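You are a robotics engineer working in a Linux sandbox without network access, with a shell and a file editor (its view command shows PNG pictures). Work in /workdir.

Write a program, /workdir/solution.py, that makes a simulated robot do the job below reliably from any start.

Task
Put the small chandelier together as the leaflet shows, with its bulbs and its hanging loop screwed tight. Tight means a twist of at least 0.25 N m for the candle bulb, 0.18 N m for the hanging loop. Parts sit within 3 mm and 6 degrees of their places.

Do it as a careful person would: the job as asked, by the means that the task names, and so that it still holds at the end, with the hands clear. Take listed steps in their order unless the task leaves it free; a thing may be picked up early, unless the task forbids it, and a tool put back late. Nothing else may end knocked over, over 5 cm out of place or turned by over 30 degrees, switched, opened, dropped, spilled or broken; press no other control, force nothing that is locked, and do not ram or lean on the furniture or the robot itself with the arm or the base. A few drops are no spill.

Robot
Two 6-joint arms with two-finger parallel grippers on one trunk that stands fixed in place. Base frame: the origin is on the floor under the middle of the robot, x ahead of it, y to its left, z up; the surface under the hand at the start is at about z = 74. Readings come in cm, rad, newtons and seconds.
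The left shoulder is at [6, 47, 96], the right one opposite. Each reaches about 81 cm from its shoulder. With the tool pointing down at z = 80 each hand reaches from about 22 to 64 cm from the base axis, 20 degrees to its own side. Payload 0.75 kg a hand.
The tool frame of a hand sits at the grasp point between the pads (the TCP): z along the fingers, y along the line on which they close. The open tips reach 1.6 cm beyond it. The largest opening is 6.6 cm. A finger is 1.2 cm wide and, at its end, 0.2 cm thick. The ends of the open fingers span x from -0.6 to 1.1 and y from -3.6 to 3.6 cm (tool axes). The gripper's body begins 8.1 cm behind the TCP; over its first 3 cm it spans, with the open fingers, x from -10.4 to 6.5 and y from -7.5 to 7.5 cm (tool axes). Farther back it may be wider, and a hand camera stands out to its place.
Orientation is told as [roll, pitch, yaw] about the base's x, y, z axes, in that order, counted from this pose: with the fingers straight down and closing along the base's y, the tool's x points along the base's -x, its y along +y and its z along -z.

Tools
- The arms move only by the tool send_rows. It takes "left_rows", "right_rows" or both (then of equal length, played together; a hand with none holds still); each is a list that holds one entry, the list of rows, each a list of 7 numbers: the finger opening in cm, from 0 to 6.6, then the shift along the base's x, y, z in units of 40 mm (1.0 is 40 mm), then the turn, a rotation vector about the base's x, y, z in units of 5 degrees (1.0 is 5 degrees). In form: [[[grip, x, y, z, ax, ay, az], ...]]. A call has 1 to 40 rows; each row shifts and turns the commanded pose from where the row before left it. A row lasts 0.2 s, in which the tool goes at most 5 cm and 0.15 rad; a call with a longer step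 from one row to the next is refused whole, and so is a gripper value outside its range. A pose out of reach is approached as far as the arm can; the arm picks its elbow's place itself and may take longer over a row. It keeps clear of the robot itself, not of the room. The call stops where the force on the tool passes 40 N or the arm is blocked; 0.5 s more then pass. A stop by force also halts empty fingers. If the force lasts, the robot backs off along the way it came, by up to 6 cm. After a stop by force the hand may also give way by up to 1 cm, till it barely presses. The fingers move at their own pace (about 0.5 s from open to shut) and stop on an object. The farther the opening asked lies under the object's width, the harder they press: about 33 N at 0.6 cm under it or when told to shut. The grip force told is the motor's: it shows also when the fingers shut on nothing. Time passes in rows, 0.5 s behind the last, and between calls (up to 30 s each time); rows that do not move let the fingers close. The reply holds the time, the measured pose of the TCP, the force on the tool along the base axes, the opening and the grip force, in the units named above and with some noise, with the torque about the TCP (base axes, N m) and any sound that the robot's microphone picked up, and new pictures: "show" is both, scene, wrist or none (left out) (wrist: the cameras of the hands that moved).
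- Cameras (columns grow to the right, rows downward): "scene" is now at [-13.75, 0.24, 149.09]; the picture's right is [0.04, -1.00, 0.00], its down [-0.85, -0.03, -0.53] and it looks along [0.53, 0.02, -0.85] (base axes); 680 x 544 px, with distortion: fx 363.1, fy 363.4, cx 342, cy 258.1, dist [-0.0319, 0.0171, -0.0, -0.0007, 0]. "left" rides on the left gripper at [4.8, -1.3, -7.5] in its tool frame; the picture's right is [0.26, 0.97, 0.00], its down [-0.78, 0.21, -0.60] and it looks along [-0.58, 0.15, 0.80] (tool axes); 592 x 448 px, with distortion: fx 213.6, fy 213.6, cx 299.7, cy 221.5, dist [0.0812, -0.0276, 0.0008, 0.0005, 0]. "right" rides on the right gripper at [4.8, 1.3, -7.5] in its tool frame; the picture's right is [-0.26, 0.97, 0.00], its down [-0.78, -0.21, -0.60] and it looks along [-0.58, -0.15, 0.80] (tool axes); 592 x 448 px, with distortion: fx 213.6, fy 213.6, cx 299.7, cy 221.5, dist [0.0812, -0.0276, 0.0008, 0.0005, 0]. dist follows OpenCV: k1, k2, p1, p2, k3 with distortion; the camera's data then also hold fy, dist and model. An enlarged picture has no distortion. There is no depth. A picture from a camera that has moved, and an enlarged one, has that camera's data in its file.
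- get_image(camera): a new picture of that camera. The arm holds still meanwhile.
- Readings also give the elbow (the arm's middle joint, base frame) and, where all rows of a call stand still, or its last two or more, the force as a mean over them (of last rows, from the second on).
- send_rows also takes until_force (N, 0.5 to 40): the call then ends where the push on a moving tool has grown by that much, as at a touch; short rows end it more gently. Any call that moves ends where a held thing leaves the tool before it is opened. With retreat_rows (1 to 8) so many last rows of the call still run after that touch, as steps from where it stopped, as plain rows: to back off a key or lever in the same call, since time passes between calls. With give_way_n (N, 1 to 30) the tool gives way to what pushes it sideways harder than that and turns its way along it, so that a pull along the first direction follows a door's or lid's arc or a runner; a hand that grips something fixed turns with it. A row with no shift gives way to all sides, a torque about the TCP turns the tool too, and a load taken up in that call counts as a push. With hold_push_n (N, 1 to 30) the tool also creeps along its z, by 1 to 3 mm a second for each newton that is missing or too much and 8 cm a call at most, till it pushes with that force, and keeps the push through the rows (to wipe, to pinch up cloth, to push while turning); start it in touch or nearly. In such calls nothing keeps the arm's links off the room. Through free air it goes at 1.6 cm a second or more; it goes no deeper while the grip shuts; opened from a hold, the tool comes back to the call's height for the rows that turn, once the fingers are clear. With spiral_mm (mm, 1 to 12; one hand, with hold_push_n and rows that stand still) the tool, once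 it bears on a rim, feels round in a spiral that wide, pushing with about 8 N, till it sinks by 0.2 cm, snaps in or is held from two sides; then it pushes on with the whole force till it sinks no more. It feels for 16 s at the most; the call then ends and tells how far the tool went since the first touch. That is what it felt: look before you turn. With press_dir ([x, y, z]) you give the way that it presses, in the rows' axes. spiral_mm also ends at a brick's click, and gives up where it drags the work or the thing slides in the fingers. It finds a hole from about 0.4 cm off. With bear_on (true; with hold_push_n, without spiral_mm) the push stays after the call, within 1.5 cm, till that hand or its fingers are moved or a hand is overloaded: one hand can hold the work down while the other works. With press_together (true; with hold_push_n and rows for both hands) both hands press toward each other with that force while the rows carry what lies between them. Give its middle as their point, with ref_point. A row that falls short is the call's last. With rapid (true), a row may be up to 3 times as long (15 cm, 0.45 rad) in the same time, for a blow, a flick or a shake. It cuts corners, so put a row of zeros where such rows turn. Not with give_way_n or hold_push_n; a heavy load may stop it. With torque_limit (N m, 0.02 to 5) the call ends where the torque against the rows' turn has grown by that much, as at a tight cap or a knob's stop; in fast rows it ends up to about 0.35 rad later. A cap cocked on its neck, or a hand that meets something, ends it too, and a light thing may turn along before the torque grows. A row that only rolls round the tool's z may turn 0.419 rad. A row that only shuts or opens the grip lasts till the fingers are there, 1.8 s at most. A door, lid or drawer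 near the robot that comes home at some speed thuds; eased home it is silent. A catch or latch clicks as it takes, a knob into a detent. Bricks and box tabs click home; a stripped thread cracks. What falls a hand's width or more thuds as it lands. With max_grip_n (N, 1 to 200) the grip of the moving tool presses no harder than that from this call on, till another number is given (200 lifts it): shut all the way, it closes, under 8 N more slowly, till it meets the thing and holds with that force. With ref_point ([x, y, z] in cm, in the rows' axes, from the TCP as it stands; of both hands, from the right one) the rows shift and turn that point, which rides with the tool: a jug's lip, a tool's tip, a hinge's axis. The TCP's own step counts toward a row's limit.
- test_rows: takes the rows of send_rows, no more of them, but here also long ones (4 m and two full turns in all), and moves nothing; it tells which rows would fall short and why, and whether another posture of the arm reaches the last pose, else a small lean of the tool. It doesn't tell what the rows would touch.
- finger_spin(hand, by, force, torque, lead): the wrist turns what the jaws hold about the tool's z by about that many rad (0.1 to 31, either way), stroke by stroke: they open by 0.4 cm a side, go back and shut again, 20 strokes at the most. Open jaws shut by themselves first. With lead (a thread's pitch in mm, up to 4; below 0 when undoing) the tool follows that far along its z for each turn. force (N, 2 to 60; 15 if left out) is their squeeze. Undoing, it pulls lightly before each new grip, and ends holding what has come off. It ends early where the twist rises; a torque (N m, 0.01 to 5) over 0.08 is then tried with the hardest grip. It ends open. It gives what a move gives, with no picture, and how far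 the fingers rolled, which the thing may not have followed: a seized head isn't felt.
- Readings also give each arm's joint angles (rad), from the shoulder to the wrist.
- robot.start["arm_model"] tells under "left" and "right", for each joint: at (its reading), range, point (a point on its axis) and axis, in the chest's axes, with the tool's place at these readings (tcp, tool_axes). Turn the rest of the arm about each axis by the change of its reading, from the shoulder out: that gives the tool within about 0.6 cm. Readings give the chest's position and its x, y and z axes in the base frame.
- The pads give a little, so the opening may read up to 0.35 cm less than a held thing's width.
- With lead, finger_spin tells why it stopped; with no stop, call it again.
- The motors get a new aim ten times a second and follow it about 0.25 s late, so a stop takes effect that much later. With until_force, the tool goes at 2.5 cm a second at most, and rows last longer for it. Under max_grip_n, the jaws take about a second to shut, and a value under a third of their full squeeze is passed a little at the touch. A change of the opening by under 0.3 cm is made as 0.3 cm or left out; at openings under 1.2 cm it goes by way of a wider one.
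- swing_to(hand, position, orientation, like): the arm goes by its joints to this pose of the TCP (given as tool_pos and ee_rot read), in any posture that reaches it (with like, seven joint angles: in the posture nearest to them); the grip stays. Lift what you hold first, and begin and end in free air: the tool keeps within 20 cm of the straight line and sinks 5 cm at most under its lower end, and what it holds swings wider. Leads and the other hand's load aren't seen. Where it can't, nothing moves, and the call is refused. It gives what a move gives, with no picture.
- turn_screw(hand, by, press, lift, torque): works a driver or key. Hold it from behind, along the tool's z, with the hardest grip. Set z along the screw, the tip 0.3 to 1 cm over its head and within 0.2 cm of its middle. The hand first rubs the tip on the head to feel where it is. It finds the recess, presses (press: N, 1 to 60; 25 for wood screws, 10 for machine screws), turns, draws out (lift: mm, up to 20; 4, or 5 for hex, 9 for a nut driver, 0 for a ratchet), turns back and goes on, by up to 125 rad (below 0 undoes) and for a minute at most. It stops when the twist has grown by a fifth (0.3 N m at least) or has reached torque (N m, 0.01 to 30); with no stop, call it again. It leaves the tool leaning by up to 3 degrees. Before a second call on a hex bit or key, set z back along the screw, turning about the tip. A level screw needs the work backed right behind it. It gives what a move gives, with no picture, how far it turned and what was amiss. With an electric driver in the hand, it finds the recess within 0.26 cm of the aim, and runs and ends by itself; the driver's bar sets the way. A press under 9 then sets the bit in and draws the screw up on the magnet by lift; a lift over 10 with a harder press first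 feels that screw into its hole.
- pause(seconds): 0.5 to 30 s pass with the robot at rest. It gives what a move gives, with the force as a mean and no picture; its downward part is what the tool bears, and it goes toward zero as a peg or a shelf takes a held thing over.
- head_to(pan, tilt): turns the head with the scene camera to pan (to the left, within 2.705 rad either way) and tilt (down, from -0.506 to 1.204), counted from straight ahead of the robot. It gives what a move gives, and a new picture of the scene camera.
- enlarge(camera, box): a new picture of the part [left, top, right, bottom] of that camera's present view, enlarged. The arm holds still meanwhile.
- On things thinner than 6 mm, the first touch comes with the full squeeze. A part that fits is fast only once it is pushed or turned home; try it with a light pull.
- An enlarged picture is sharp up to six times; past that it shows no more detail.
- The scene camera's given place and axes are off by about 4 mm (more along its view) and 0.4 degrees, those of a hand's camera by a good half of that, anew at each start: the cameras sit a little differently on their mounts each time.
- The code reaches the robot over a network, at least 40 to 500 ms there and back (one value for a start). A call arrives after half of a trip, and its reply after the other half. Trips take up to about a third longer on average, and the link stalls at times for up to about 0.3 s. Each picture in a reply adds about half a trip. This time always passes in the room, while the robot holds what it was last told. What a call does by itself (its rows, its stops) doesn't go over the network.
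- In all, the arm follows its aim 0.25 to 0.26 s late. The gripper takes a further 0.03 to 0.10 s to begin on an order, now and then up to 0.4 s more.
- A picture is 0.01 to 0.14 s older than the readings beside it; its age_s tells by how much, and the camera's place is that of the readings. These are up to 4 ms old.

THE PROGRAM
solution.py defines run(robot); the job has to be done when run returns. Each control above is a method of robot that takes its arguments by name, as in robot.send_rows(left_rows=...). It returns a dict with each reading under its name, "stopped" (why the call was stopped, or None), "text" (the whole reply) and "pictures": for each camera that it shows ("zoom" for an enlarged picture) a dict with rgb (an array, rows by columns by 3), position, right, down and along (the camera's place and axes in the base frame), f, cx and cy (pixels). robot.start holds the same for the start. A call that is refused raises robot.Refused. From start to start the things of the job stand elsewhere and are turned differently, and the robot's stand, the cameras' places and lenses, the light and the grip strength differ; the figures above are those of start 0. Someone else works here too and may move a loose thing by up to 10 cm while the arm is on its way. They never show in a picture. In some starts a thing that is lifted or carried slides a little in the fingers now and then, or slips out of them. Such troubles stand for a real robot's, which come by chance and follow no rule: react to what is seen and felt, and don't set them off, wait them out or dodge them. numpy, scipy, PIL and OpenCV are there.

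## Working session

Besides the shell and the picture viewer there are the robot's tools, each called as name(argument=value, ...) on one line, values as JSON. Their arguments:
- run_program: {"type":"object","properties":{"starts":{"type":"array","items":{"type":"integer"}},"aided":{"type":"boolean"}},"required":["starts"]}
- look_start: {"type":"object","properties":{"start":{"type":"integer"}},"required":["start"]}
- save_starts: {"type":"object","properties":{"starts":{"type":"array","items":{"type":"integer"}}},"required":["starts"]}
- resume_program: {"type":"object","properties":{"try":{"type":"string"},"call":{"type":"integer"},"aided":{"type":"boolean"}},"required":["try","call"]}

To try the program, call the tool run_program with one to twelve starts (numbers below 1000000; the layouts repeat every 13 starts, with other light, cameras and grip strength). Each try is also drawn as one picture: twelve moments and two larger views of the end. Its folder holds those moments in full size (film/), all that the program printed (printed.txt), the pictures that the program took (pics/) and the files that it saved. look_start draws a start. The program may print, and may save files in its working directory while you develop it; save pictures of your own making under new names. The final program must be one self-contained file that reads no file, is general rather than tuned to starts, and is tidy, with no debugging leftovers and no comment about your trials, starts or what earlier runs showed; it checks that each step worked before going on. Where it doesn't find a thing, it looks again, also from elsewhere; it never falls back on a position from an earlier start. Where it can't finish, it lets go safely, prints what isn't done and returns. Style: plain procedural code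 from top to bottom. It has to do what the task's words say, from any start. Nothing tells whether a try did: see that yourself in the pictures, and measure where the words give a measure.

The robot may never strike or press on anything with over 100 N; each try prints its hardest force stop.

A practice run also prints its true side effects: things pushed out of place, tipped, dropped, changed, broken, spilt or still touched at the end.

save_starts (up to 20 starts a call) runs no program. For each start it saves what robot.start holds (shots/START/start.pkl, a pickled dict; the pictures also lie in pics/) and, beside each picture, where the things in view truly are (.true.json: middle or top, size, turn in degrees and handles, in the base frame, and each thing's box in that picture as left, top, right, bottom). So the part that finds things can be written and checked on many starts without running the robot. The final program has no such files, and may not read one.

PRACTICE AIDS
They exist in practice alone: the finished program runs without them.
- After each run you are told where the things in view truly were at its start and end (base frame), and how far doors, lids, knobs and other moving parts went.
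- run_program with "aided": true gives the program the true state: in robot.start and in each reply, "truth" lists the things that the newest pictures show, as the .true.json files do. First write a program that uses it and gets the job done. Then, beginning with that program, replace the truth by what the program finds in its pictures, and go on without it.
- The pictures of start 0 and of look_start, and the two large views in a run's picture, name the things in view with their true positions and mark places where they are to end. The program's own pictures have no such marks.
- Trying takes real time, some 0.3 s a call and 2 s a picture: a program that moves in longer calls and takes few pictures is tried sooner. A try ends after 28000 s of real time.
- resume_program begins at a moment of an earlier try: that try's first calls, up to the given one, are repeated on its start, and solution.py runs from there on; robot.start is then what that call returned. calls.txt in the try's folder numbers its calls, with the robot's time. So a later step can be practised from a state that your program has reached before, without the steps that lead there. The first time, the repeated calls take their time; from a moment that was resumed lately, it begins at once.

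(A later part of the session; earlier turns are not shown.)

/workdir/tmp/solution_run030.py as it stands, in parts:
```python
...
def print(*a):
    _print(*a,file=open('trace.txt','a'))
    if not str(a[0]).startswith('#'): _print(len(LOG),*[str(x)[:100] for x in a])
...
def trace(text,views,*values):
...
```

run_program(starts=[151,164,145,152,147,148,153,144,146,143,150,154])

```text
start 151: the program ran to its end; ended at 1142 s after 830 calls; force stops 0; side effects: none; picture: runs/030_start151/film.png
truly, at the start (base frame, cm): chandelier frame middle [49.6, 2.8, 81.9], turned -168.0 degrees; shade cup middle [45.4, 23.1, 74.8], turned -106.0 degrees; opal shade middle [55.4, 31.6, 78.9], turned 163.0 degrees; shade cup middle [57.0, 21.3, 74.8], turned -100.0 degrees; opal shade middle [35.9, 40.6, 78.9], turned -174.0 degrees; shade cup middle [66.8, 25.5, 74.8], turned -137.0 degrees; opal shade middle [68.0, 39.6, 78.9], turned 106.0 degrees; stem sleeve middle [34.5, -15.5, 78.0], turned 87.0 degrees; stem collar middle [48.2, -31.4, 75.0], turned -102.0 degrees; candle bulb middle [30.3, -32.4, 75.6], turned -53.0 degrees; candle bulb middle [59.9, -34.9, 75.6], turned 66.0 degrees; candle bulb middle [70.3, 15.2, 75.6], turned -45.0 degrees; hanging loop middle [59.6, -27.1, 74.9], turned -69.0 degrees; bulb block middle [53.5, -19.5, 75.1], turned 0.0 degrees
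truly, at the end (base frame, cm): chandelier frame middle [36.5, -0.2, 81.9], turned -139.0 degrees; shade cup middle [42.2, -6.9, 79.4], turned 142.0 degrees; opal shade middle [23.0, -0.1, 83.9], turned 18.0 degrees; shade cup middle [23.0, 0.0, 79.4], turned 106.0 degrees; opal shade middle [38.3, 13.2, 83.9], turned -101.0 degrees; shade cup middle [38.4, 13.1, 79.4], turned 67.0 degrees; opal shade middle [42.2, -6.8, 83.9], turned 106.0 degrees; stem sleeve middle [34.5, 2.1, 82.6], turned 170.0 degrees; stem collar middle [34.6, 2.1, 87.6], turned -31.0 degrees; candle bulb middle [23.0, -0.1, 84.6], turned -69.0 degrees; candle bulb middle [42.3, -6.9, 84.6], turned -62.0 degrees; candle bulb middle [38.5, 13.2, 84.6], turned -169.0 degrees; hanging loop middle [34.6, 2.1, 91.2], turned -84.0 degrees
786 Trouble: the shade or a thing near it is not where it was
830 The chandelier is together.

start 164: the program ran to its end; ended at 1232 s after 844 calls; force stops 0; side effects: none; picture: runs/030_start164/film.png
truly, at the start (base frame, cm): chandelier frame middle [49.6, 2.8, 81.9], turned -168.0 degrees; shade cup middle [45.4, 23.2, 74.8], turned -106.0 degrees; opal shade middle [55.4, 31.6, 78.9], turned 163.0 degrees; shade cup middle [57.0, 21.3, 74.8], turned -100.0 degrees; opal shade middle [35.9, 40.6, 78.9], turned -174.0 degrees; shade cup middle [66.8, 25.6, 74.8], turned -137.0 degrees; opal shade middle [68.0, 39.7, 78.9], turned 106.0 degrees; stem sleeve middle [34.5, -15.5, 78.0], turned 87.0 degrees; stem collar middle [48.2, -31.4, 75.0], turned -102.0 degrees; candle bulb middle [30.3, -32.4, 75.6], turned -53.0 degrees; candle bulb middle [59.9, -34.9, 75.6], turned 66.0 degrees; candle bulb middle [70.3, 15.2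, 75.6], turned -45.0 degrees; hanging loop middle [59.6, -27.1, 74.9], turned -69.0 degrees; bulb block middle [53.5, -19.5, 75.1], turned 0.0 degrees
truly, at the end (base frame, cm): chandelier frame middle [36.5, -0.8, 81.9], turned -141.0 degrees; shade cup middle [42.0, -7.7, 79.4], turned -168.0 degrees; opal shade middle [23.1, -0.3, 83.9], turned -136.0 degrees; shade cup middle [23.0, -0.2, 79.4], turned 139.0 degrees; opal shade middle [39.0, 12.3, 83.9], turned 89.0 degrees; shade cup middle [38.9, 12.5, 79.4], turned 151.0 degrees; opal shade middle [42.0, -7.7, 83.9], turned 94.0 degrees; stem sleeve middle [34.7, 1.6, 82.6], turned 166.0 degrees; stem collar middle [34.7, 1.6, 87.6], turned 5.0 degrees; candle bulb middle [23.0, -0.2, 84.6], turned -64.0 degrees; candle bulb middle [42.0, -7.7, 84.6], turned -94.0 degrees; candle bulb middle [39.0, 12.5, 84.6], turned 180.0 degrees; hanging loop middle [34.7, 1.5, 91.2], turned 83.0 degrees
844 The chandelier is together.

start 145: the program ran to its end; ended at 1256 s after 859 calls; force stops 0; side effects: none; picture: runs/030_start145/film.png
truly, at the start (base frame, cm): chandelier frame middle [39.4, 3.0, 81.9], turned -127.0 degrees; shade cup middle [61.3, 21.5, 74.8], turned 87.0 degrees; opal shade middle [74.3, 39.4, 78.9], turned 126.0 degrees; shade cup middle [43.4, 29.1, 74.8], turned 63.0 degrees; opal shade middle [56.2, 33.9, 78.9], turned 32.0 degrees; shade cup middle [62.9, 9.6, 74.8], turned -96.0 degrees; opal shade middle [36.8, 42.3, 78.9], turned -3.0 degrees; stem sleeve middle [37.9, -27.1, 78.0], turned -2.0 degrees; stem collar middle [56.3, -40.1, 75.0], turned 103.0 degrees; candle bulb middle [33.0, -19.2, 75.6], turned 84.0 degrees; candle bulb middle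 [62.8, -5.4, 75.6], turned 95.0 degrees; candle bulb middle [53.9, -28.6, 75.6], turned 58.0 degrees; hanging loop middle [39.6, -35.9, 74.9], turned -175.0 degrees; bulb block middle [48.5, -19.5, 75.1], turned 0.0 degrees
truly, at the end (base frame, cm): chandelier frame middle [37.3, 0.3, 81.9], turned -144.0 degrees; shade cup middle [23.8, 1.5, 79.4], turned -59.0 degrees; opal shade middle [40.4, 13.4, 83.9], turned 24.0 degrees; shade cup middle [42.4, -6.9, 79.4], turned -16.0 degrees; opal shade middle [23.8, 1.5, 83.9], turned -16.0 degrees; shade cup middle [40.3, 13.4, 79.4], turned -144.0 degrees; opal shade middle [42.5, -7.0, 83.9], turned 130.0 degrees; stem sleeve middle [35.5, 2.8, 82.6], turned 71.0 degrees; stem collar middle [35.6, 2.7, 87.6], turned 167.0 degrees; candle bulb middle [40.4, 13.5, 84.6], turned 24.0 degrees; candle bulb middle [23.8, 1.5, 84.6], turned -45.0 degrees; candle bulb middle [42.4, -6.9, 84.6], turned -94.0 degrees; hanging loop middle [35.5, 2.7, 91.2], turned -89.0 degrees
63 Trouble: the bulb did not stay where it was set down
297 Trouble: the jaws missed the cup
859 The chandelier is together.

start 152: the program ran to its end; ended at 1540 s after 997 calls; force stops 0; side effects: none; picture: runs/030_start152/film.png
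truly, at the start (base frame, cm): chandelier frame middle [63.1, 6.3, 81.9], turned -91.0 degrees; shade cup middle [44.1, -5.5, 74.8], turned -93.0 degrees; opal shade middle [70.7, 25.6, 78.9], turned -104.0 degrees; shade cup middle [42.4, 23.2, 74.8], turned -142.0 degrees; opal shade middle [49.5, 50.1, 78.9], turned 177.0 degrees; shade cup middle [67.7, 34.8, 74.8], turned 165.0 degrees; opal shade middle [56.3, 33.7, 78.9], turned -156.0 degrees; stem sleeve middle [71.6, -10.3, 78.0], turned -126.0 degrees; stem collar middle [67.5, -28.1, 75.0], turned 48.0 degrees; candle bulb middle [47.6, -17.6, 75.6], turned -112.0 degrees; candle bulb middle [50.9, -24.0, 75.6], turned 48.0 degrees; candle bulb middle [42.8, -23.7, 75.6], turned 177.0 degrees; hanging loop middle [57.2, -25.0, 74.9], turned 38.0 degrees; bulb block middle [58.5, -14.5, 75.1], turned 0.0 degrees
truly, at the end (base frame, cm): chandelier frame middle [35.0, 4.6, 81.9], turned -17.0 degrees; shade cup middle [42.1, -6.9, 79.4], turned 101.0 degrees; opal shade middle [37.6, 12.9, 83.9], turned -104.0 degrees; shade cup middle [22.7, -0.9, 79.4], turned -31.0 degrees; opal shade middle [42.1, -6.8, 83.9], turned 140.0 degrees; shade cup middle [37.5, 13.0, 79.4], turned 153.0 degrees; opal shade middle [22.6, -0.9, 83.9], turned -167.0 degrees; stem sleeve middle [34.1, 1.8, 82.6], turned 125.0 degrees; stem collar middle [34.0, 1.7, 87.6], turned -164.0 degrees; candle bulb middle [42.1, -6.9, 84.6], turned -75.0 degrees; candle bulb middle [37.6, 13.0, 84.6], turned -148.0 degrees; candle bulb middle [22.6, -0.8, 84.6], turned -37.0 degrees; hanging loop middle [34.1, 1.8, 91.2], turned -83.0 degrees
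76 Trouble: stopped in row 2 (left hand): the held thing left the tool; the commanded pose is now the measured o
997 The chandelier is together.

start 147: the program ran to its end; ended at 1383 s after 892 calls; force stops 0; side effects: none; picture: runs/030_start147/film.png
truly, at the start (base frame, cm): chandelier frame middle [52.4, 18.7, 81.9], turned -92.0 degrees; shade cup middle [43.9, 40.2, 74.8], turned 75.0 degrees; opal shade middle [33.9, 21.5, 78.9], turned -1.0 degrees; shade cup middle [28.3, 29.7, 74.8], turned 161.0 degrees; opal shade middle [58.3, 41.1, 78.9], turned -134.0 degrees; shade cup middle [59.2, 51.3, 74.8], turned 11.0 degrees; opal shade middle [73.9, 44.5, 78.9], turned 94.0 degrees; stem sleeve middle [34.8, 8.8, 78.0], turned -24.0 degrees; stem collar middle [52.3, -11.7, 75.0], turned -158.0 degrees; candle bulb middle [46.5, -27.3, 75.6], turned -159.0 degrees; candle bulb middle [32.1, -4.1, 75.6], turned -4.0 degrees; candle bulb middle [68.3, 23.5, 75.6], turned 66.0 degrees; hanging loop middle [59.4, -21.9, 74.9], turned -95.0 degrees; bulb block middle [48.5, -4.5, 75.1], turned 0.0 degrees
truly, at the end (base frame, cm): chandelier frame middle [45.6, 21.6, 81.9], turned -63.0 degrees; shade cup middle [42.3, 8.5, 79.4], turned -157.0 degrees; opal shade middle [42.3, 8.4, 83.9], turned -97.0 degrees; shade cup middle [33.1, 26.7, 79.4], turned 42.0 degrees; opal shade middle [53.5, 25.7, 83.9], turned -118.0 degrees; shade cup middle [53.5, 25.6, 79.4], turned -109.0 degrees; opal shade middle [33.1, 26.7, 83.9], turned -13.0 degrees; stem sleeve middle [43.0, 20.3, 82.6], turned 49.0 degrees; stem collar middle [43.0, 20.3, 87.6], turned -15.0 degrees; candle bulb middle [42.3, 8.5, 84.6], turned -147.0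 degrees; candle bulb middle [53.5, 25.6, 84.6], turned 105.0 degrees; candle bulb middle [33.1, 26.7, 84.6], turned 16.0 degrees; hanging loop middle [42.9, 20.3, 91.2], turned -64.0 degrees
892 The chandelier is together.

start 148: the program ran to its end; ended at 1295 s after 829 calls; force stops 0; side effects: none; picture: runs/030_start148/film.png
truly, at the start (base frame, cm): chandelier frame middle [36.4, 13.6, 81.9], turned 151.0 degrees; shade cup middle [46.4, 35.6, 74.8], turned -32.0 degrees; opal shade middle [46.0, 50.9, 78.9], turned -145.0 degrees; shade cup middle [71.7, 28.9, 74.8], turned 99.0 degrees; opal shade middle [59.8, 47.2, 78.9], turned -97.0 degrees; shade cup middle [66.2, 19.3, 74.8], turned -44.0 degrees; opal shade middle [57.3, 37.8, 78.9], turned -8.0 degrees; stem sleeve middle [32.8, -17.1, 78.0], turned -25.0 degrees; stem collar middle [57.7, -16.4, 75.0], turned -97.0 degrees; candle bulb middle [39.9, -23.2, 75.6], turned -35.0 degrees; candle bulb middle [63.2, -29.3, 75.7], turned 150.0 degrees; candle bulb middle [59.0, 3.9, 75.6], turned 24.0 degrees; hanging loop middle [35.9, -8.8, 74.9], turned -43.0 degrees; bulb block middle [53.5, -9.5, 75.1], turned 0.0 degrees
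truly, at the end (base frame, cm): chandelier frame middle [36.4, 13.7, 81.9], turned 150.0 degrees; shade cup middle [49.7, 16.2, 79.4], turned -129.0 degrees; opal shade middle [49.8, 16.2, 83.9], turned -123.0 degrees; shade cup middle [31.9, 6.0, 79.4], turned 147.0 degrees; opal shade middle [31.9, 26.4, 83.9], turned 106.0 degrees; shade cup middle [31.9, 26.4, 79.4], turned -177.0 degrees; opal shade middle [31.8, 6.1, 83.9], turned -165.0 degrees; stem sleeve middle [37.9, 16.2, 82.6], turned 22.0 degrees; stem collar middle [37.9, 16.3, 87.6], turned -98.0 degrees; candle bulb middle [49.7, 16.2, 84.6], turned -118.0 degrees; candle bulb middle [31.9, 6.0, 84.6], turned -179.0 degrees; candle bulb middle [32.0, 26.5, 84.6], turned 51.0 degrees; hanging loop middle [37.9, 16.2, 91.2], turned -78.0 degrees
697 Trouble: stopped in row 6 (left hand): the held thing left the tool; the commanded pose is now the measured o
829 The chandelier is together.

start 153: the program ran to its end; ended at 1383 s after 867 calls; force stops 0; side effects: none; picture: runs/030_start153/film.png
truly, at the start (base frame, cm): chandelier frame middle [56.5, -12.3, 81.9], turned 4.0 degrees; shade cup middle [32.7, -9.2, 74.8], turned -28.0 degrees; opal shade middle [47.6, 25.5, 78.9], turned 83.0 degrees; shade cup middle [36.3, 10.8, 74.8], turned 131.0 degrees; opal shade middle [67.3, 11.7, 78.9], turned 59.0 degrees; shade cup middle [38.4, 22.0, 74.8], turned 137.0 degrees; opal shade middle [72.0, 29.8, 78.9], turned -172.0 degrees; stem sleeve middle [55.3, -35.7, 78.0], turned -137.0 degrees; stem collar middle [37.3, -24.0, 75.0], turned 113.0 degrees; candle bulb middle [50.2, -45.4, 75.6], turned -62.0 degrees; candle bulb middle [62.0, -37.8, 75.6],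 turned 47.0 degrees; candle bulb middle [36.3, -35.3, 75.6], turned -144.0 degrees; hanging loop middle [37.5, -1.5, 74.9], turned 1.0 degrees; bulb block middle [53.5, -29.5, 75.1], turned 0.0 degrees
truly, at the end (base frame, cm): chandelier frame middle [37.9, -2.0, 81.9], turned -18.0 degrees; shade cup middle [45.0, -13.4, 79.4], turned -150.0 degrees; opal shade middle [45.0, -13.4, 83.9], turned -97.0 degrees; shade cup middle [40.6, 6.4, 79.4], turned -160.0 degrees; opal shade middle [40.6, 6.4, 83.9], turned -1.0 degrees; shade cup middle [25.6, -7.4, 79.4], turned 76.0 degrees; opal shade middle [25.6, -7.4, 83.9], turned -148.0 degrees; stem sleeve middle [37.1, -4.8, 82.6], turned 134.0 degrees; stem collar middle [37.0, -4.8, 87.6], turned -152.0 degrees; candle bulb middle [40.6, 6.4, 84.6], turned -172.0 degrees; candle bulb middle [25.5, -7.4, 84.6], turned -154.0 degrees; candle bulb middle [45.0, -13.5, 84.6], turned -55.0 degrees; hanging loop middle [37.0, -4.8, 91.2], turned 25.0 degrees; bulb block middle [53.5, -29.5, 75.1], turned 0.0 degrees
76 Trouble: stopped in row 4 (right hand): the held thing left the tool; the commanded pose is now the measured 
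144 Trouble: the sleeve or a thing near it is not where it was
867 The chandelier is together.

start 144: the program ran to its end; ended at 1477 s after 891 calls; force stops 0; side effects: none; picture: runs/030_start144/film.png
truly, at the start (base frame, cm): chandelier frame middle [58.5, 14.5, 81.9], turned -88.0 degrees; shade cup middle [34.5, 12.5, 74.8], turned 85.0 degrees; opal shade middle [50.5, 32.7, 78.9], turned -178.0 degrees; shade cup middle [33.2, 37.3, 74.8], turned 33.0 degrees; opal shade middle [55.3, 51.3, 78.9], turned -86.0 degrees; shade cup middle [61.0, 39.3, 74.8], turned 56.0 degrees; opal shade middle [74.4, 34.1, 78.9], turned -87.0 degrees; stem sleeve middle [38.0, 4.9, 78.0], turned -155.0 degrees; stem collar middle [37.0, -19.4, 75.0], turned 20.0 degrees; candle bulb middle [51.9, -17.8, 75.6], turned -141.0 degrees; candle bulb middle [56.0, -2.6, 75.7], turned -93.0 degrees; candle bulb middle [37.4, -9.4, 75.6], turned -169.0 degrees; hanging loop middle [33.9, -0.5, 74.9], turned 88.0 degrees; bulb block middle [53.5, -9.5, 75.1], turned 0.0 degrees
truly, at the end (base frame, cm): chandelier frame middle [45.6, 22.8, 81.9], turned -68.0 degrees; shade cup middle [41.2, 10.0, 79.4], turned 121.0 degrees; opal shade middle [41.3, 10.0, 83.9], turned -174.0 degrees; shade cup middle [33.6, 28.9, 79.4], turned 61.0 degrees; opal shade middle [53.8, 26.2, 83.9], turned -134.0 degrees; shade cup middle [53.8, 26.1, 79.4], turned 9.0 degrees; opal shade middle [33.6, 28.8, 83.9], turned 165.0 degrees; stem sleeve middle [42.9, 21.6, 82.6], turned -145.0 degrees; stem collar middle [42.9, 21.6, 87.6], turned -107.0 degrees; candle bulb middle [53.8, 26.2, 84.6], turned 70.0 degrees; candle bulb middle [41.3, 10.0, 84.6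], turned -82.0 degrees; candle bulb middle [33.5, 28.9, 84.6], turned 40.0 degrees; hanging loop middle [42.8, 21.7, 91.2], turned -72.0 degrees
107 Trouble: stopped in row 4 (right hand): the held thing left the tool; the commanded pose is now the measured 
891 The chandelier is together.

start 146: the program ran to its end; ended at 1507 s after 1046 calls; force stops 0; side effects: none; picture: runs/030_start146/film.png
truly, at the start (base frame, cm): chandelier frame middle [58.4, -0.7, 81.9], turned -90.0 degrees; shade cup middle [38.1, 17.4, 74.8], turned -32.0 degrees; opal shade middle [51.2, 21.0, 78.9], turned 138.0 degrees; shade cup middle [66.5, 19.6, 74.8], turned -104.0 degrees; opal shade middle [28.5, 19.1, 78.9], turned 23.0 degrees; shade cup middle [51.8, 34.0, 74.8], turned -172.0 degrees; opal shade middle [66.6, 30.1, 78.9], turned -130.0 degrees; stem sleeve middle [47.6, -32.0, 78.0], turned -59.0 degrees; stem collar middle [57.3, -35.3, 75.0], turned 107.0 degrees; candle bulb middle [43.3, -7.4, 75.6], turned 111.0 degrees; candle bulb middle [40.2, 9.5, 75.6], turned 42.0 degrees; candle bulb middle [38.3, -0.5, 75.6], turned -116.0 degrees; hanging loop middle [34.9, -12.1, 74.9], turned -102.0 degrees; bulb block middle [53.5, -19.5, 75.1], turned 0.0 degrees
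truly, at the end (base frame, cm): chandelier frame middle [38.2, 8.1, 81.9], turned -47.0 degrees; shade cup middle [44.6, 14.1, 79.4], turned 40.0 degrees; opal shade middle [38.6, -5.4, 83.9], turned -132.0 degrees; shade cup middle [24.8, 9.5, 79.4], turned 161.0 degrees; opal shade middle [44.6, 14.0, 83.9], turned -50.0 degrees; shade cup middle [38.7, -5.4, 79.4], turned -82.0 degrees; opal shade middle [24.8, 9.4, 83.9], turned 74.0 degrees; stem sleeve middle [36.0, 6.1, 82.6], turned -95.0 degrees; stem collar middle [36.0, 6.1, 87.6], turned 179.0 degrees; candle bulb middle [24.7, 9.5, 84.6], turned 40.0 degrees; candle bulb middle [44.7, 14.1, 84.6], turned 56.0 degrees; candle bulb middle [38.7, -5.4, 84.6], turned -39.0 degrees; hanging loop middle [36.0, 6.1, 91.2], turned 90.0 degrees
425 Trouble: the cup or a thing near it is not where it was
901 Trouble: the shade does not sit in its place
1046 The chandelier is together.

start 143: the program ran to its end; ended at 1248 s after 917 calls; force stops 0; side effects: none; picture: runs/030_start143/film.png
truly, at the start (base frame, cm): chandelier frame middle [52.9, 3.6, 81.9], turned -94.0 degrees; shade cup middle [29.4, 21.8, 74.8], turned -3.0 degrees; opal shade middle [70.7, 14.9, 78.9], turned 119.0 degrees; shade cup middle [34.1, 8.0, 74.8], turned -136.0 degrees; opal shade middle [48.4, 25.4, 78.9], turned 138.0 degrees; shade cup middle [66.7, 31.7, 74.8], turned 109.0 degrees; opal shade middle [52.7, 44.1, 78.9], turned 80.0 degrees; stem sleeve middle [23.9, -20.4, 78.0], turned -145.0 degrees; stem collar middle [35.5, -32.6, 75.0], turned -40.0 degrees; candle bulb middle [58.0, -14.1, 75.6], turned -162.0 degrees; candle bulb middle [35.8, -7.6, 75.6], turned -158.0 degrees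; candle bulb middle [51.2, -28.7, 75.6], turned -69.0 degrees; hanging loop middle [26.6, -2.1, 74.9], turned -6.0 degrees; bulb block middle [48.5, -19.5, 75.1], turned 0.0 degrees
truly, at the end (base frame, cm): chandelier frame middle [37.9, 6.9, 81.9], turned -32.0 degrees; shade cup middle [41.9, -6.0, 79.4], turned -98.0 degrees; opal shade middle [24.6, 4.8, 83.9], turned 8.0 degrees; shade cup middle [42.7, 14.3, 79.4], turned 8.0 degrees; opal shade middle [42.7, 14.3, 83.9], turned -174.0 degrees; shade cup middle [24.6, 4.7, 79.4], turned 124.0 degrees; opal shade middle [41.8, -5.9, 83.9], turned 116.0 degrees; stem sleeve middle [36.3, 4.4, 82.6], turned 47.0 degrees; stem collar middle [36.3, 4.4, 87.6], turned -134.0 degrees; candle bulb middle [42.6, 14.4, 84.6], turned 124.0 degrees; candle bulb middle [41.9, -6.1, 84.6], turned -97.0 degrees; candle bulb middle [24.6, 4.8, 84.6], turned -141.0 degrees; hanging loop middle [36.4, 4.4, 91.2], turned 85.0 degrees
57 Trouble: stopped in row 3 (left hand): the held thing left the tool; the commanded pose is now the measured o
235 Trouble: stopped in row 8 (left hand): the held thing left the tool; the commanded pose is now the measured o
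917 The chandelier is together.

start 150: the program ran to its end; ended at 1313 s after 814 calls; force stops 0; side effects: none; picture: runs/030_start150/film.png
truly, at the start (base frame, cm): chandelier frame middle [38.2, 19.2, 81.9], turned -88.0 degrees; shade cup middle [35.8, 50.6, 74.8], turned -109.0 degrees; opal shade middle [57.9, 24.3, 78.9], turned 103.0 degrees; shade cup middle [66.9, 24.3, 74.8], turned -75.0 degrees; opal shade middle [43.5, 37.5, 78.9], turned -173.0 degrees; shade cup middle [74.6, 34.3, 74.8], turned -140.0 degrees; opal shade middle [75.7, 43.4, 78.9], turned -10.0 degrees; stem sleeve middle [64.9, 17.0, 78.0], turned 42.0 degrees; stem collar middle [27.4, -7.0, 75.0], turned -97.0 degrees; candle bulb middle [37.7, -27.0, 75.6], turned 6.0 degrees; candle bulb middle [35.6, -4.0, 75.6], turned 76.0 degrees; candle bulb middle [56.3, -14.5, 75.7], turned -40.0 degrees; hanging loop middle [48.1, -19.3, 74.9], turned 93.0 degrees; bulb block middle [48.5, -4.5, 75.1], turned 0.0 degrees
truly, at the end (base frame, cm): chandelier frame middle [38.2, 19.2, 81.9], turned -87.0 degrees; shade cup middle [47.0, 19.5, 79.4], turned -97.0 degrees; opal shade middle [29.9, 8.4, 83.9], turned -80.0 degrees; shade cup middle [28.9, 28.9, 79.4], turned -170.0 degrees; opal shade middle [47.0, 19.4, 83.9], turned -174.0 degrees; shade cup middle [29.9, 8.5, 79.4], turned -128.0 degrees; opal shade middle [28.9, 28.8, 83.9], turned -117.0 degrees; stem sleeve middle [35.3, 19.0, 82.6], turned 78.0 degrees; stem collar middle [35.2, 19.0, 87.6], turned -85.0 degrees; candle bulb middle [47.0, 19.6, 84.6], turned 74.0 degrees; candle bulb middle [28.9, 28.9, 84.6], turned 81.0 degrees; candle bulb middle [29.8, 8.5, 84.6],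 turned -49.0 degrees; hanging loop middle [35.3, 19.0, 91.2], turned 102.0 degrees
814 The chandelier is together.

start 154: the program ran to its end; ended at 1365 s after 921 calls; force stops 0; side effects: none; picture: runs/030_start154/film.png
truly, at the start (base frame, cm): chandelier frame middle [50.7, 9.6, 81.9], turned 11.0 degrees; shade cup middle [36.0, 31.3, 74.8], turned 130.0 degrees; opal shade middle [62.2, 43.8, 78.9], turned -74.0 degrees; shade cup middle [49.3, 31.1, 74.8], turned 23.0 degrees; opal shade middle [45.3, 50.8, 78.9], turned -126.0 degrees; shade cup middle [59.8, 28.0, 74.8], turned -20.0 degrees; opal shade middle [75.3, 38.2, 78.9], turned 119.0 degrees; stem sleeve middle [49.9, -16.3, 78.0], turned -177.0 degrees; stem collar middle [68.2, -30.4, 75.0], turned -19.0 degrees; candle bulb middle [40.3, -24.4, 75.7], turned 143.0 degrees; candle bulb middle [61.7, -18.9, 75.7], turned 48.0 degrees; candle bulb middle [51.2, -26.7, 75.6], turned -28.0 degrees; hanging loop middle [58.6, -30.1, 74.9], turned 103.0 degrees; bulb block middle [53.5, -9.5, 75.1], turned 0.0 degrees
truly, at the end (base frame, cm): chandelier frame middle [35.7, 23.3, 81.9], turned 28.0 degrees; shade cup middle [49.0, 20.3, 79.4], turned -41.0 degrees; opal shade middle [31.1, 10.6, 83.9], turned -83.0 degrees; shade cup middle [30.9, 10.6, 79.4], turned 10.0 degrees; opal shade middle [49.0, 20.4, 83.9], turned -138.0 degrees; shade cup middle [31.7, 31.1, 79.4], turned -21.0 degrees; opal shade middle [31.7, 31.0, 83.9], turned -26.0 degrees; stem sleeve middle [37.2, 20.7, 82.6], turned 170.0 degrees; stem collar middle [37.2, 20.7, 87.6], turned -142.0 degrees; candle bulb middle [48.9, 20.3, 84.6], turned 51.0 degrees; candle bulb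 middle [30.9, 10.7, 84.6], turned -119.0 degrees; candle bulb middle [31.6, 31.1, 84.6], turned 28.0 degrees; hanging loop middle [37.1, 20.7, 91.2], turned -73.0 degrees
44 Trouble: stopped in row 1 (left hand): the held thing left the tool; the commanded pose is now the measured o
921 The chandelier is together.
```

```bash
cd /workdir && ls runs | tail -13 | tr '\n' ' ' && cp -r src tmp/src_run030 && cp solution.py tmp/solution_run030.py; cat > tools/tight.py <<'E'
import glob,re,sys
for d in sorted(glob.glob('/workdir/runs/%s*'%sys.argv[1])):
    L=open(d+'/trace.txt').read().split('\n'); out=[]; n=0; tot=0
    for i,l in enumerate(L):
        if 'rolled' in l: last=l.split()
        if 'STROKE' in l:
            w=l.split(); n+=1; tot+=float(w[3])
            if w[5]=='True': out.append('%s %sNm d%s %d/%.0f'%(w[2][:2],last[3],w[4],n,tot)); n=tot=0
    print(d[-3:],' | '.join(out))
E
echo; python tools/tight.py 030; python tools/tight.py 028
```

```text
029_start135 030_start143 030_start144 030_start145 030_start146 030_start147 030_start148 030_start150 030_start151 030_start152 030_start153 030_start154 030_start164 
143 lo 0.29Nm d0.77 8/25 | bu 0.39Nm d0.83 4/19 | bu 0.42Nm d0.91 4/19 | bu 0.36Nm d0.88 4/19
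144 lo 0.31Nm d0.61 8/25 | bu 0.37Nm d0.94 4/19 | bu 0.36Nm d0.89 4/19 | bu 0.36Nm d0.95 4/19
145 lo 0.29Nm d0.66 8/26 | bu 0.48Nm d0.96 4/19 | bu 0.36Nm d0.91 4/19 | bu 0.38Nm d0.94 4/19
146 lo 0.32Nm d0.65 8/25 | bu 0.36Nm d0.92 4/19 | bu 0.37Nm d0.95 4/19 | bu 0.37Nm d0.89 4/19
147 lo 0.28Nm d0.59 8/26 | bu 0.37Nm d0.95 4/19 | bu 0.35Nm d0.83 4/19 | bu 0.36Nm d0.91 4/19
148 lo 0.28Nm d0.61 8/25 | bu 0.35Nm d0.94 4/19 | bu 0.45Nm d0.87 4/19 | bu 0.40Nm d0.96 4/19
150 lo 0.29Nm d0.67 8/25 | bu 0.39Nm d0.94 4/19 | bu 0.35Nm d0.98 4/19 | bu 0.36Nm d0.95 4/19
151 lo 0.30Nm d0.62 8/25 | bu 0.36Nm d0.95 4/19 | bu 0.35Nm d0.89 4/19 | bu 0.44Nm d0.89 4/19
152 lo 0.29Nm d0.60 8/26 | bu 0.39Nm d0.99 4/19 | bu 0.41Nm d0.87 4/19 | bu 0.36Nm d1.10 4/19
153 lo 0.28Nm d0.54 8/25 | bu 0.48Nm d0.96 4/19 | bu 0.35Nm d0.88 4/19 | bu 0.39Nm d0.86 4/19
154 lo 0.31Nm d0.62 8/25 | bu 0.37Nm d0.94 4/19 | bu 0.40Nm d0.91 4/19 | bu 0.35Nm d0.96 4/19
164 lo 0.32Nm d1.00 8/25 | bu 0.36Nm d0.93 4/19 | bu 0.35Nm d0.96 4/19 | bu 0.34Nm d0.83 4/19
132 lo 0.31Nm d0.62 8/25 | bu 0.34Nm d0.94 4/19 | bu 0.36Nm d0.92 4/19 | bu 0.35Nm d0.84 5/19
135 lo 0.28Nm d0.63 8/25
136 lo 0.28Nm d0.61 8/25 | bu 0.38Nm d0.95 4/19 | bu 0.38Nm d0.92 4/19 | bu 0.39Nm d0.99 4/19
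137 lo 0.33Nm d0.74 8/25 | bu 0.39Nm d0.90 4/19 | bu 0.42Nm d0.93 4/19 | bu 0.37Nm d0.94 4/19
138 lo 0.29Nm d0.59 8/25 | bu 0.37Nm d0.99 4/19 | bu 0.46Nm d0.95 4/19
139 lo 0.30Nm d0.72 8/25 | bu 0.37Nm d0.94 4/19 | bu 0.35Nm d0.95 4/19 | bu 0.41Nm d1.16 4/19
140 lo 0.29Nm d0.55 8/25 | bu 0.43Nm d0.92 4/19 | bu 0.42Nm d0.93 4/19 | bu 0.41Nm d0.90 4/19
141 lo 0.31Nm d0.61 9/25 | bu 0.35Nm d1.00 4/19 | bu 0.42Nm d0.92 4/19 | bu 0.35Nm d0.83 4/19
142 lo 0.32Nm d0.60 8/25 | bu 0.34Nm d0.85 4/19 | bu 0.39Nm d0.93 4/19 | bu 0.39Nm d0.94 4/19
```

```bash
cd /workdir && for s in 143 144 145 146 148 152 153 154; do echo "== $s"; grep -E "CARRY|DRAG|Trouble|lost|unseen|DOUBT|heard|pinched|RESULT shade" runs/030_start$s/trace.txt | grep -B1 -A2 -E "Trouble" | grep -v '^--' | cut -c1-105; done
```

```text
== 143
#43 DRAG left [44.85 14.09 81.4 ] [27.62 14.85 81.4 ] (np.complex128(37.6470546787194+8.664590456075839j)
Trouble: stopped in row 3 (left hand): the held thing left the tool; the commanded pose is now the measur
#66 DRAG left [33.31 14.72 81.4 ] [24.11  4.37 81.4 ] (np.complex128(35.854307236769365+3.504512365042973
#92 CARRY bulb right [35.74 -7.98 75.64] -> [ 44.21 -44.    74.47] lean -75.00 0.00
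#222 CARRY loop left [26.19 -4.09 76.51] -> [36.38  3.98 89.21] lean -0.00 0.00
Trouble: stopped in row 8 (left hand): the held thing left the tool; the commanded pose is now the measur
#244 CARRY loop left [23.1  -0.89 74.92] -> [38.   35.59 75.61] lean 120.00 0.00
#268 CARRY loop left [38.1  37.99 74.91] -> [40. 52. 74.] lean 64.00 0.00
== 144
#97 CARRY collar right [ 36.88 -20.15  75.  ] -> [26. -2. 74.] lean -0.00 0.00
Trouble: stopped in row 4 (right hand): the held thing left the tool; the commanded pose is now the measu
#116 CARRY collar right [ 36.98 -20.04  75.  ] -> [26. -2. 74.] lean 20.00 0.00
#133 CARRY collar left [26.07 -1.93 75.  ] -> [43.12 21.21 86.56] lean -0.00 0.00
== 145
#46 CARRY bulb right [62.68 -5.83 75.55] -> [ 39.32 -54.68  74.47] lean 92.47 0.81
Trouble: the bulb did not stay where it was set down
#68 lost bulb [ 43.16 -52.07  75.65] 21 42
#68 CARRY sleeve right [ 37.65 -27.59  78.  ] -> [35.27  2.31 78.56] lean 20.00 0.00
#296 pinched cup 0.00
Trouble: the jaws missed the cup
#304 lost cup [61.23 21.21 74.8 ] 4 46
#304 CARRY cup left [43.31 28.78 74.81] -> [42.12 -7.36 78.56] lean -20.00 0.00
== 146
#421 CARRY cup left [66.9  19.49 74.81] -> [52. 36. 74.] lean -32.00 0.00
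Trouble: the cup or a thing near it is not where it was
#430 CARRY shade left [28.74 19.01 78.91] -> [52. 36. 74.] lean -0.00 0.00
#447 CARRY shade left [51.57 20.94 78.91] -> [44. 26. 74.] lean 20.00 0.00
#901 RESULT shade [ 0.16  0.2  -0.04] 0.22
Trouble: the shade does not sit in its place
#906 CARRY shade right [39.21 -5.64 83.9 ] -> [38.98 -5.51 78.99] lean 20.00 0.00
#956 RESULT shade [ 0.1  -0.04  0.01] 0.25
== 148
#689 CARRY shade left [46.7 50.5 78.9] -> [50.16 15.82 79.  ] lean 20.00 0.00
Trouble: stopped in row 6 (left hand): the held thing left the tool; the commanded pose is now the measur
#706 CARRY shade left [48.61 48.28 78.9 ] -> [50.34 15.83 78.99] lean -0.00 0.00
#743 RESULT shade [ 0.13 -0.07 -0.02] 0.22
== 152
#51 DRAG left [54.77 16.84 81.4 ] [23.51  0.09 81.4 ] (np.complex128(35.17386701080987+1.738445903699435j
Trouble: stopped in row 2 (left hand): the held thing left the tool; the commanded pose is now the measur
#85 DRAG right [44.51  9.95 81.09] [23.56 -0.75 81.09] (np.complex128(34.818172033368114+1.53246826700287
#122 CARRY bulb right [ 48.01 -17.61  75.58] -> [ 46.21 -46.    74.47] lean -62.72 -0.68
== 153
#62 DRAG right [ 46.74 -22.27  81.4 ] [27.02 -4.27 81.4 ] (np.complex128(38.2312006378644-7.8753846462337
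Trouble: stopped in row 4 (right hand): the held thing left the tool; the commanded pose is now the measu
#85 DRAG right [ 40.2  -15.85  81.4 ] [30.3  -4.64 81.4 ] (np.complex128(41.39608007796656-8.599415866603
#109 DRAG left [50.91 -1.04 81.09] [41.29  7.03 81.09] (np.complex128(37.44121162675381-4.651925061587892
#138 CARRY sleeve right [ 56.61 -37.03  78.  ] -> [36.79 -5.09 78.56] lean -0.00 0.00
Trouble: the sleeve or a thing near it is not where it was
#149 CARRY sleeve right [ 55.   -36.18  78.  ] -> [36.81 -5.08 78.56] lean 20.00 0.00
#185 CARRY collar right [ 37.08 -24.36  75.  ] -> [36.76 -5.08 86.58] lean -0.00 0.00
== 154
#26 DRAG left [49.15 17.87 81.4 ] [25.6  10.49 81.4 ] (np.complex128(36.69121701411844+6.504734510146816j
Trouble: stopped in row 1 (left hand): the held thing left the tool; the commanded pose is now the measur
#53 CARRY cup left [36.3  31.09 74.82] -> [26. -2. 74.] lean -0.00 0.00
#73 DRAG left [35.57 13.06 81.4 ] [31.31 30.5  81.4 ] (np.complex128(37.31259214475+20.36884588091152j), 
```

```bash
cd /workdir && wc -l src/*.py && cat tools/build.py && cat tmp/full.py
```

```text
    95 src/a_base.py
   113 src/b_shapes.py
   298 src/c_edges.py
   179 src/d_arm.py
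   160 src/e_find.py
   152 src/f_look.py
   348 src/g_plan.py
    45 src/h_slots.py
   504 src/i_move.py
    90 src/j_job.py
    82 src/k_run.py
  2066 total
import sys,glob,base64,zlib
s=''.join(open(f).read() for f in sorted(glob.glob('/workdir/src/[a-z]_*.py')))+open('/workdir/tools/logcall.py').read()
for f in sys.argv[1:]:
    s+='\nCK=%r\n'%base64.b64encode(zlib.compress(open(f,'rb').read())).decode() if f.endswith('.pkl') else open(f).read()
s+='''
_run=run
def run(robot):
    try: _run(robot)
    finally: checkpoint(); dump()
'''
compile(s,'solution.py','exec'); open('/workdir/solution.py','w').write(s); print(len(s))
MAX_TROUBLES=5
```

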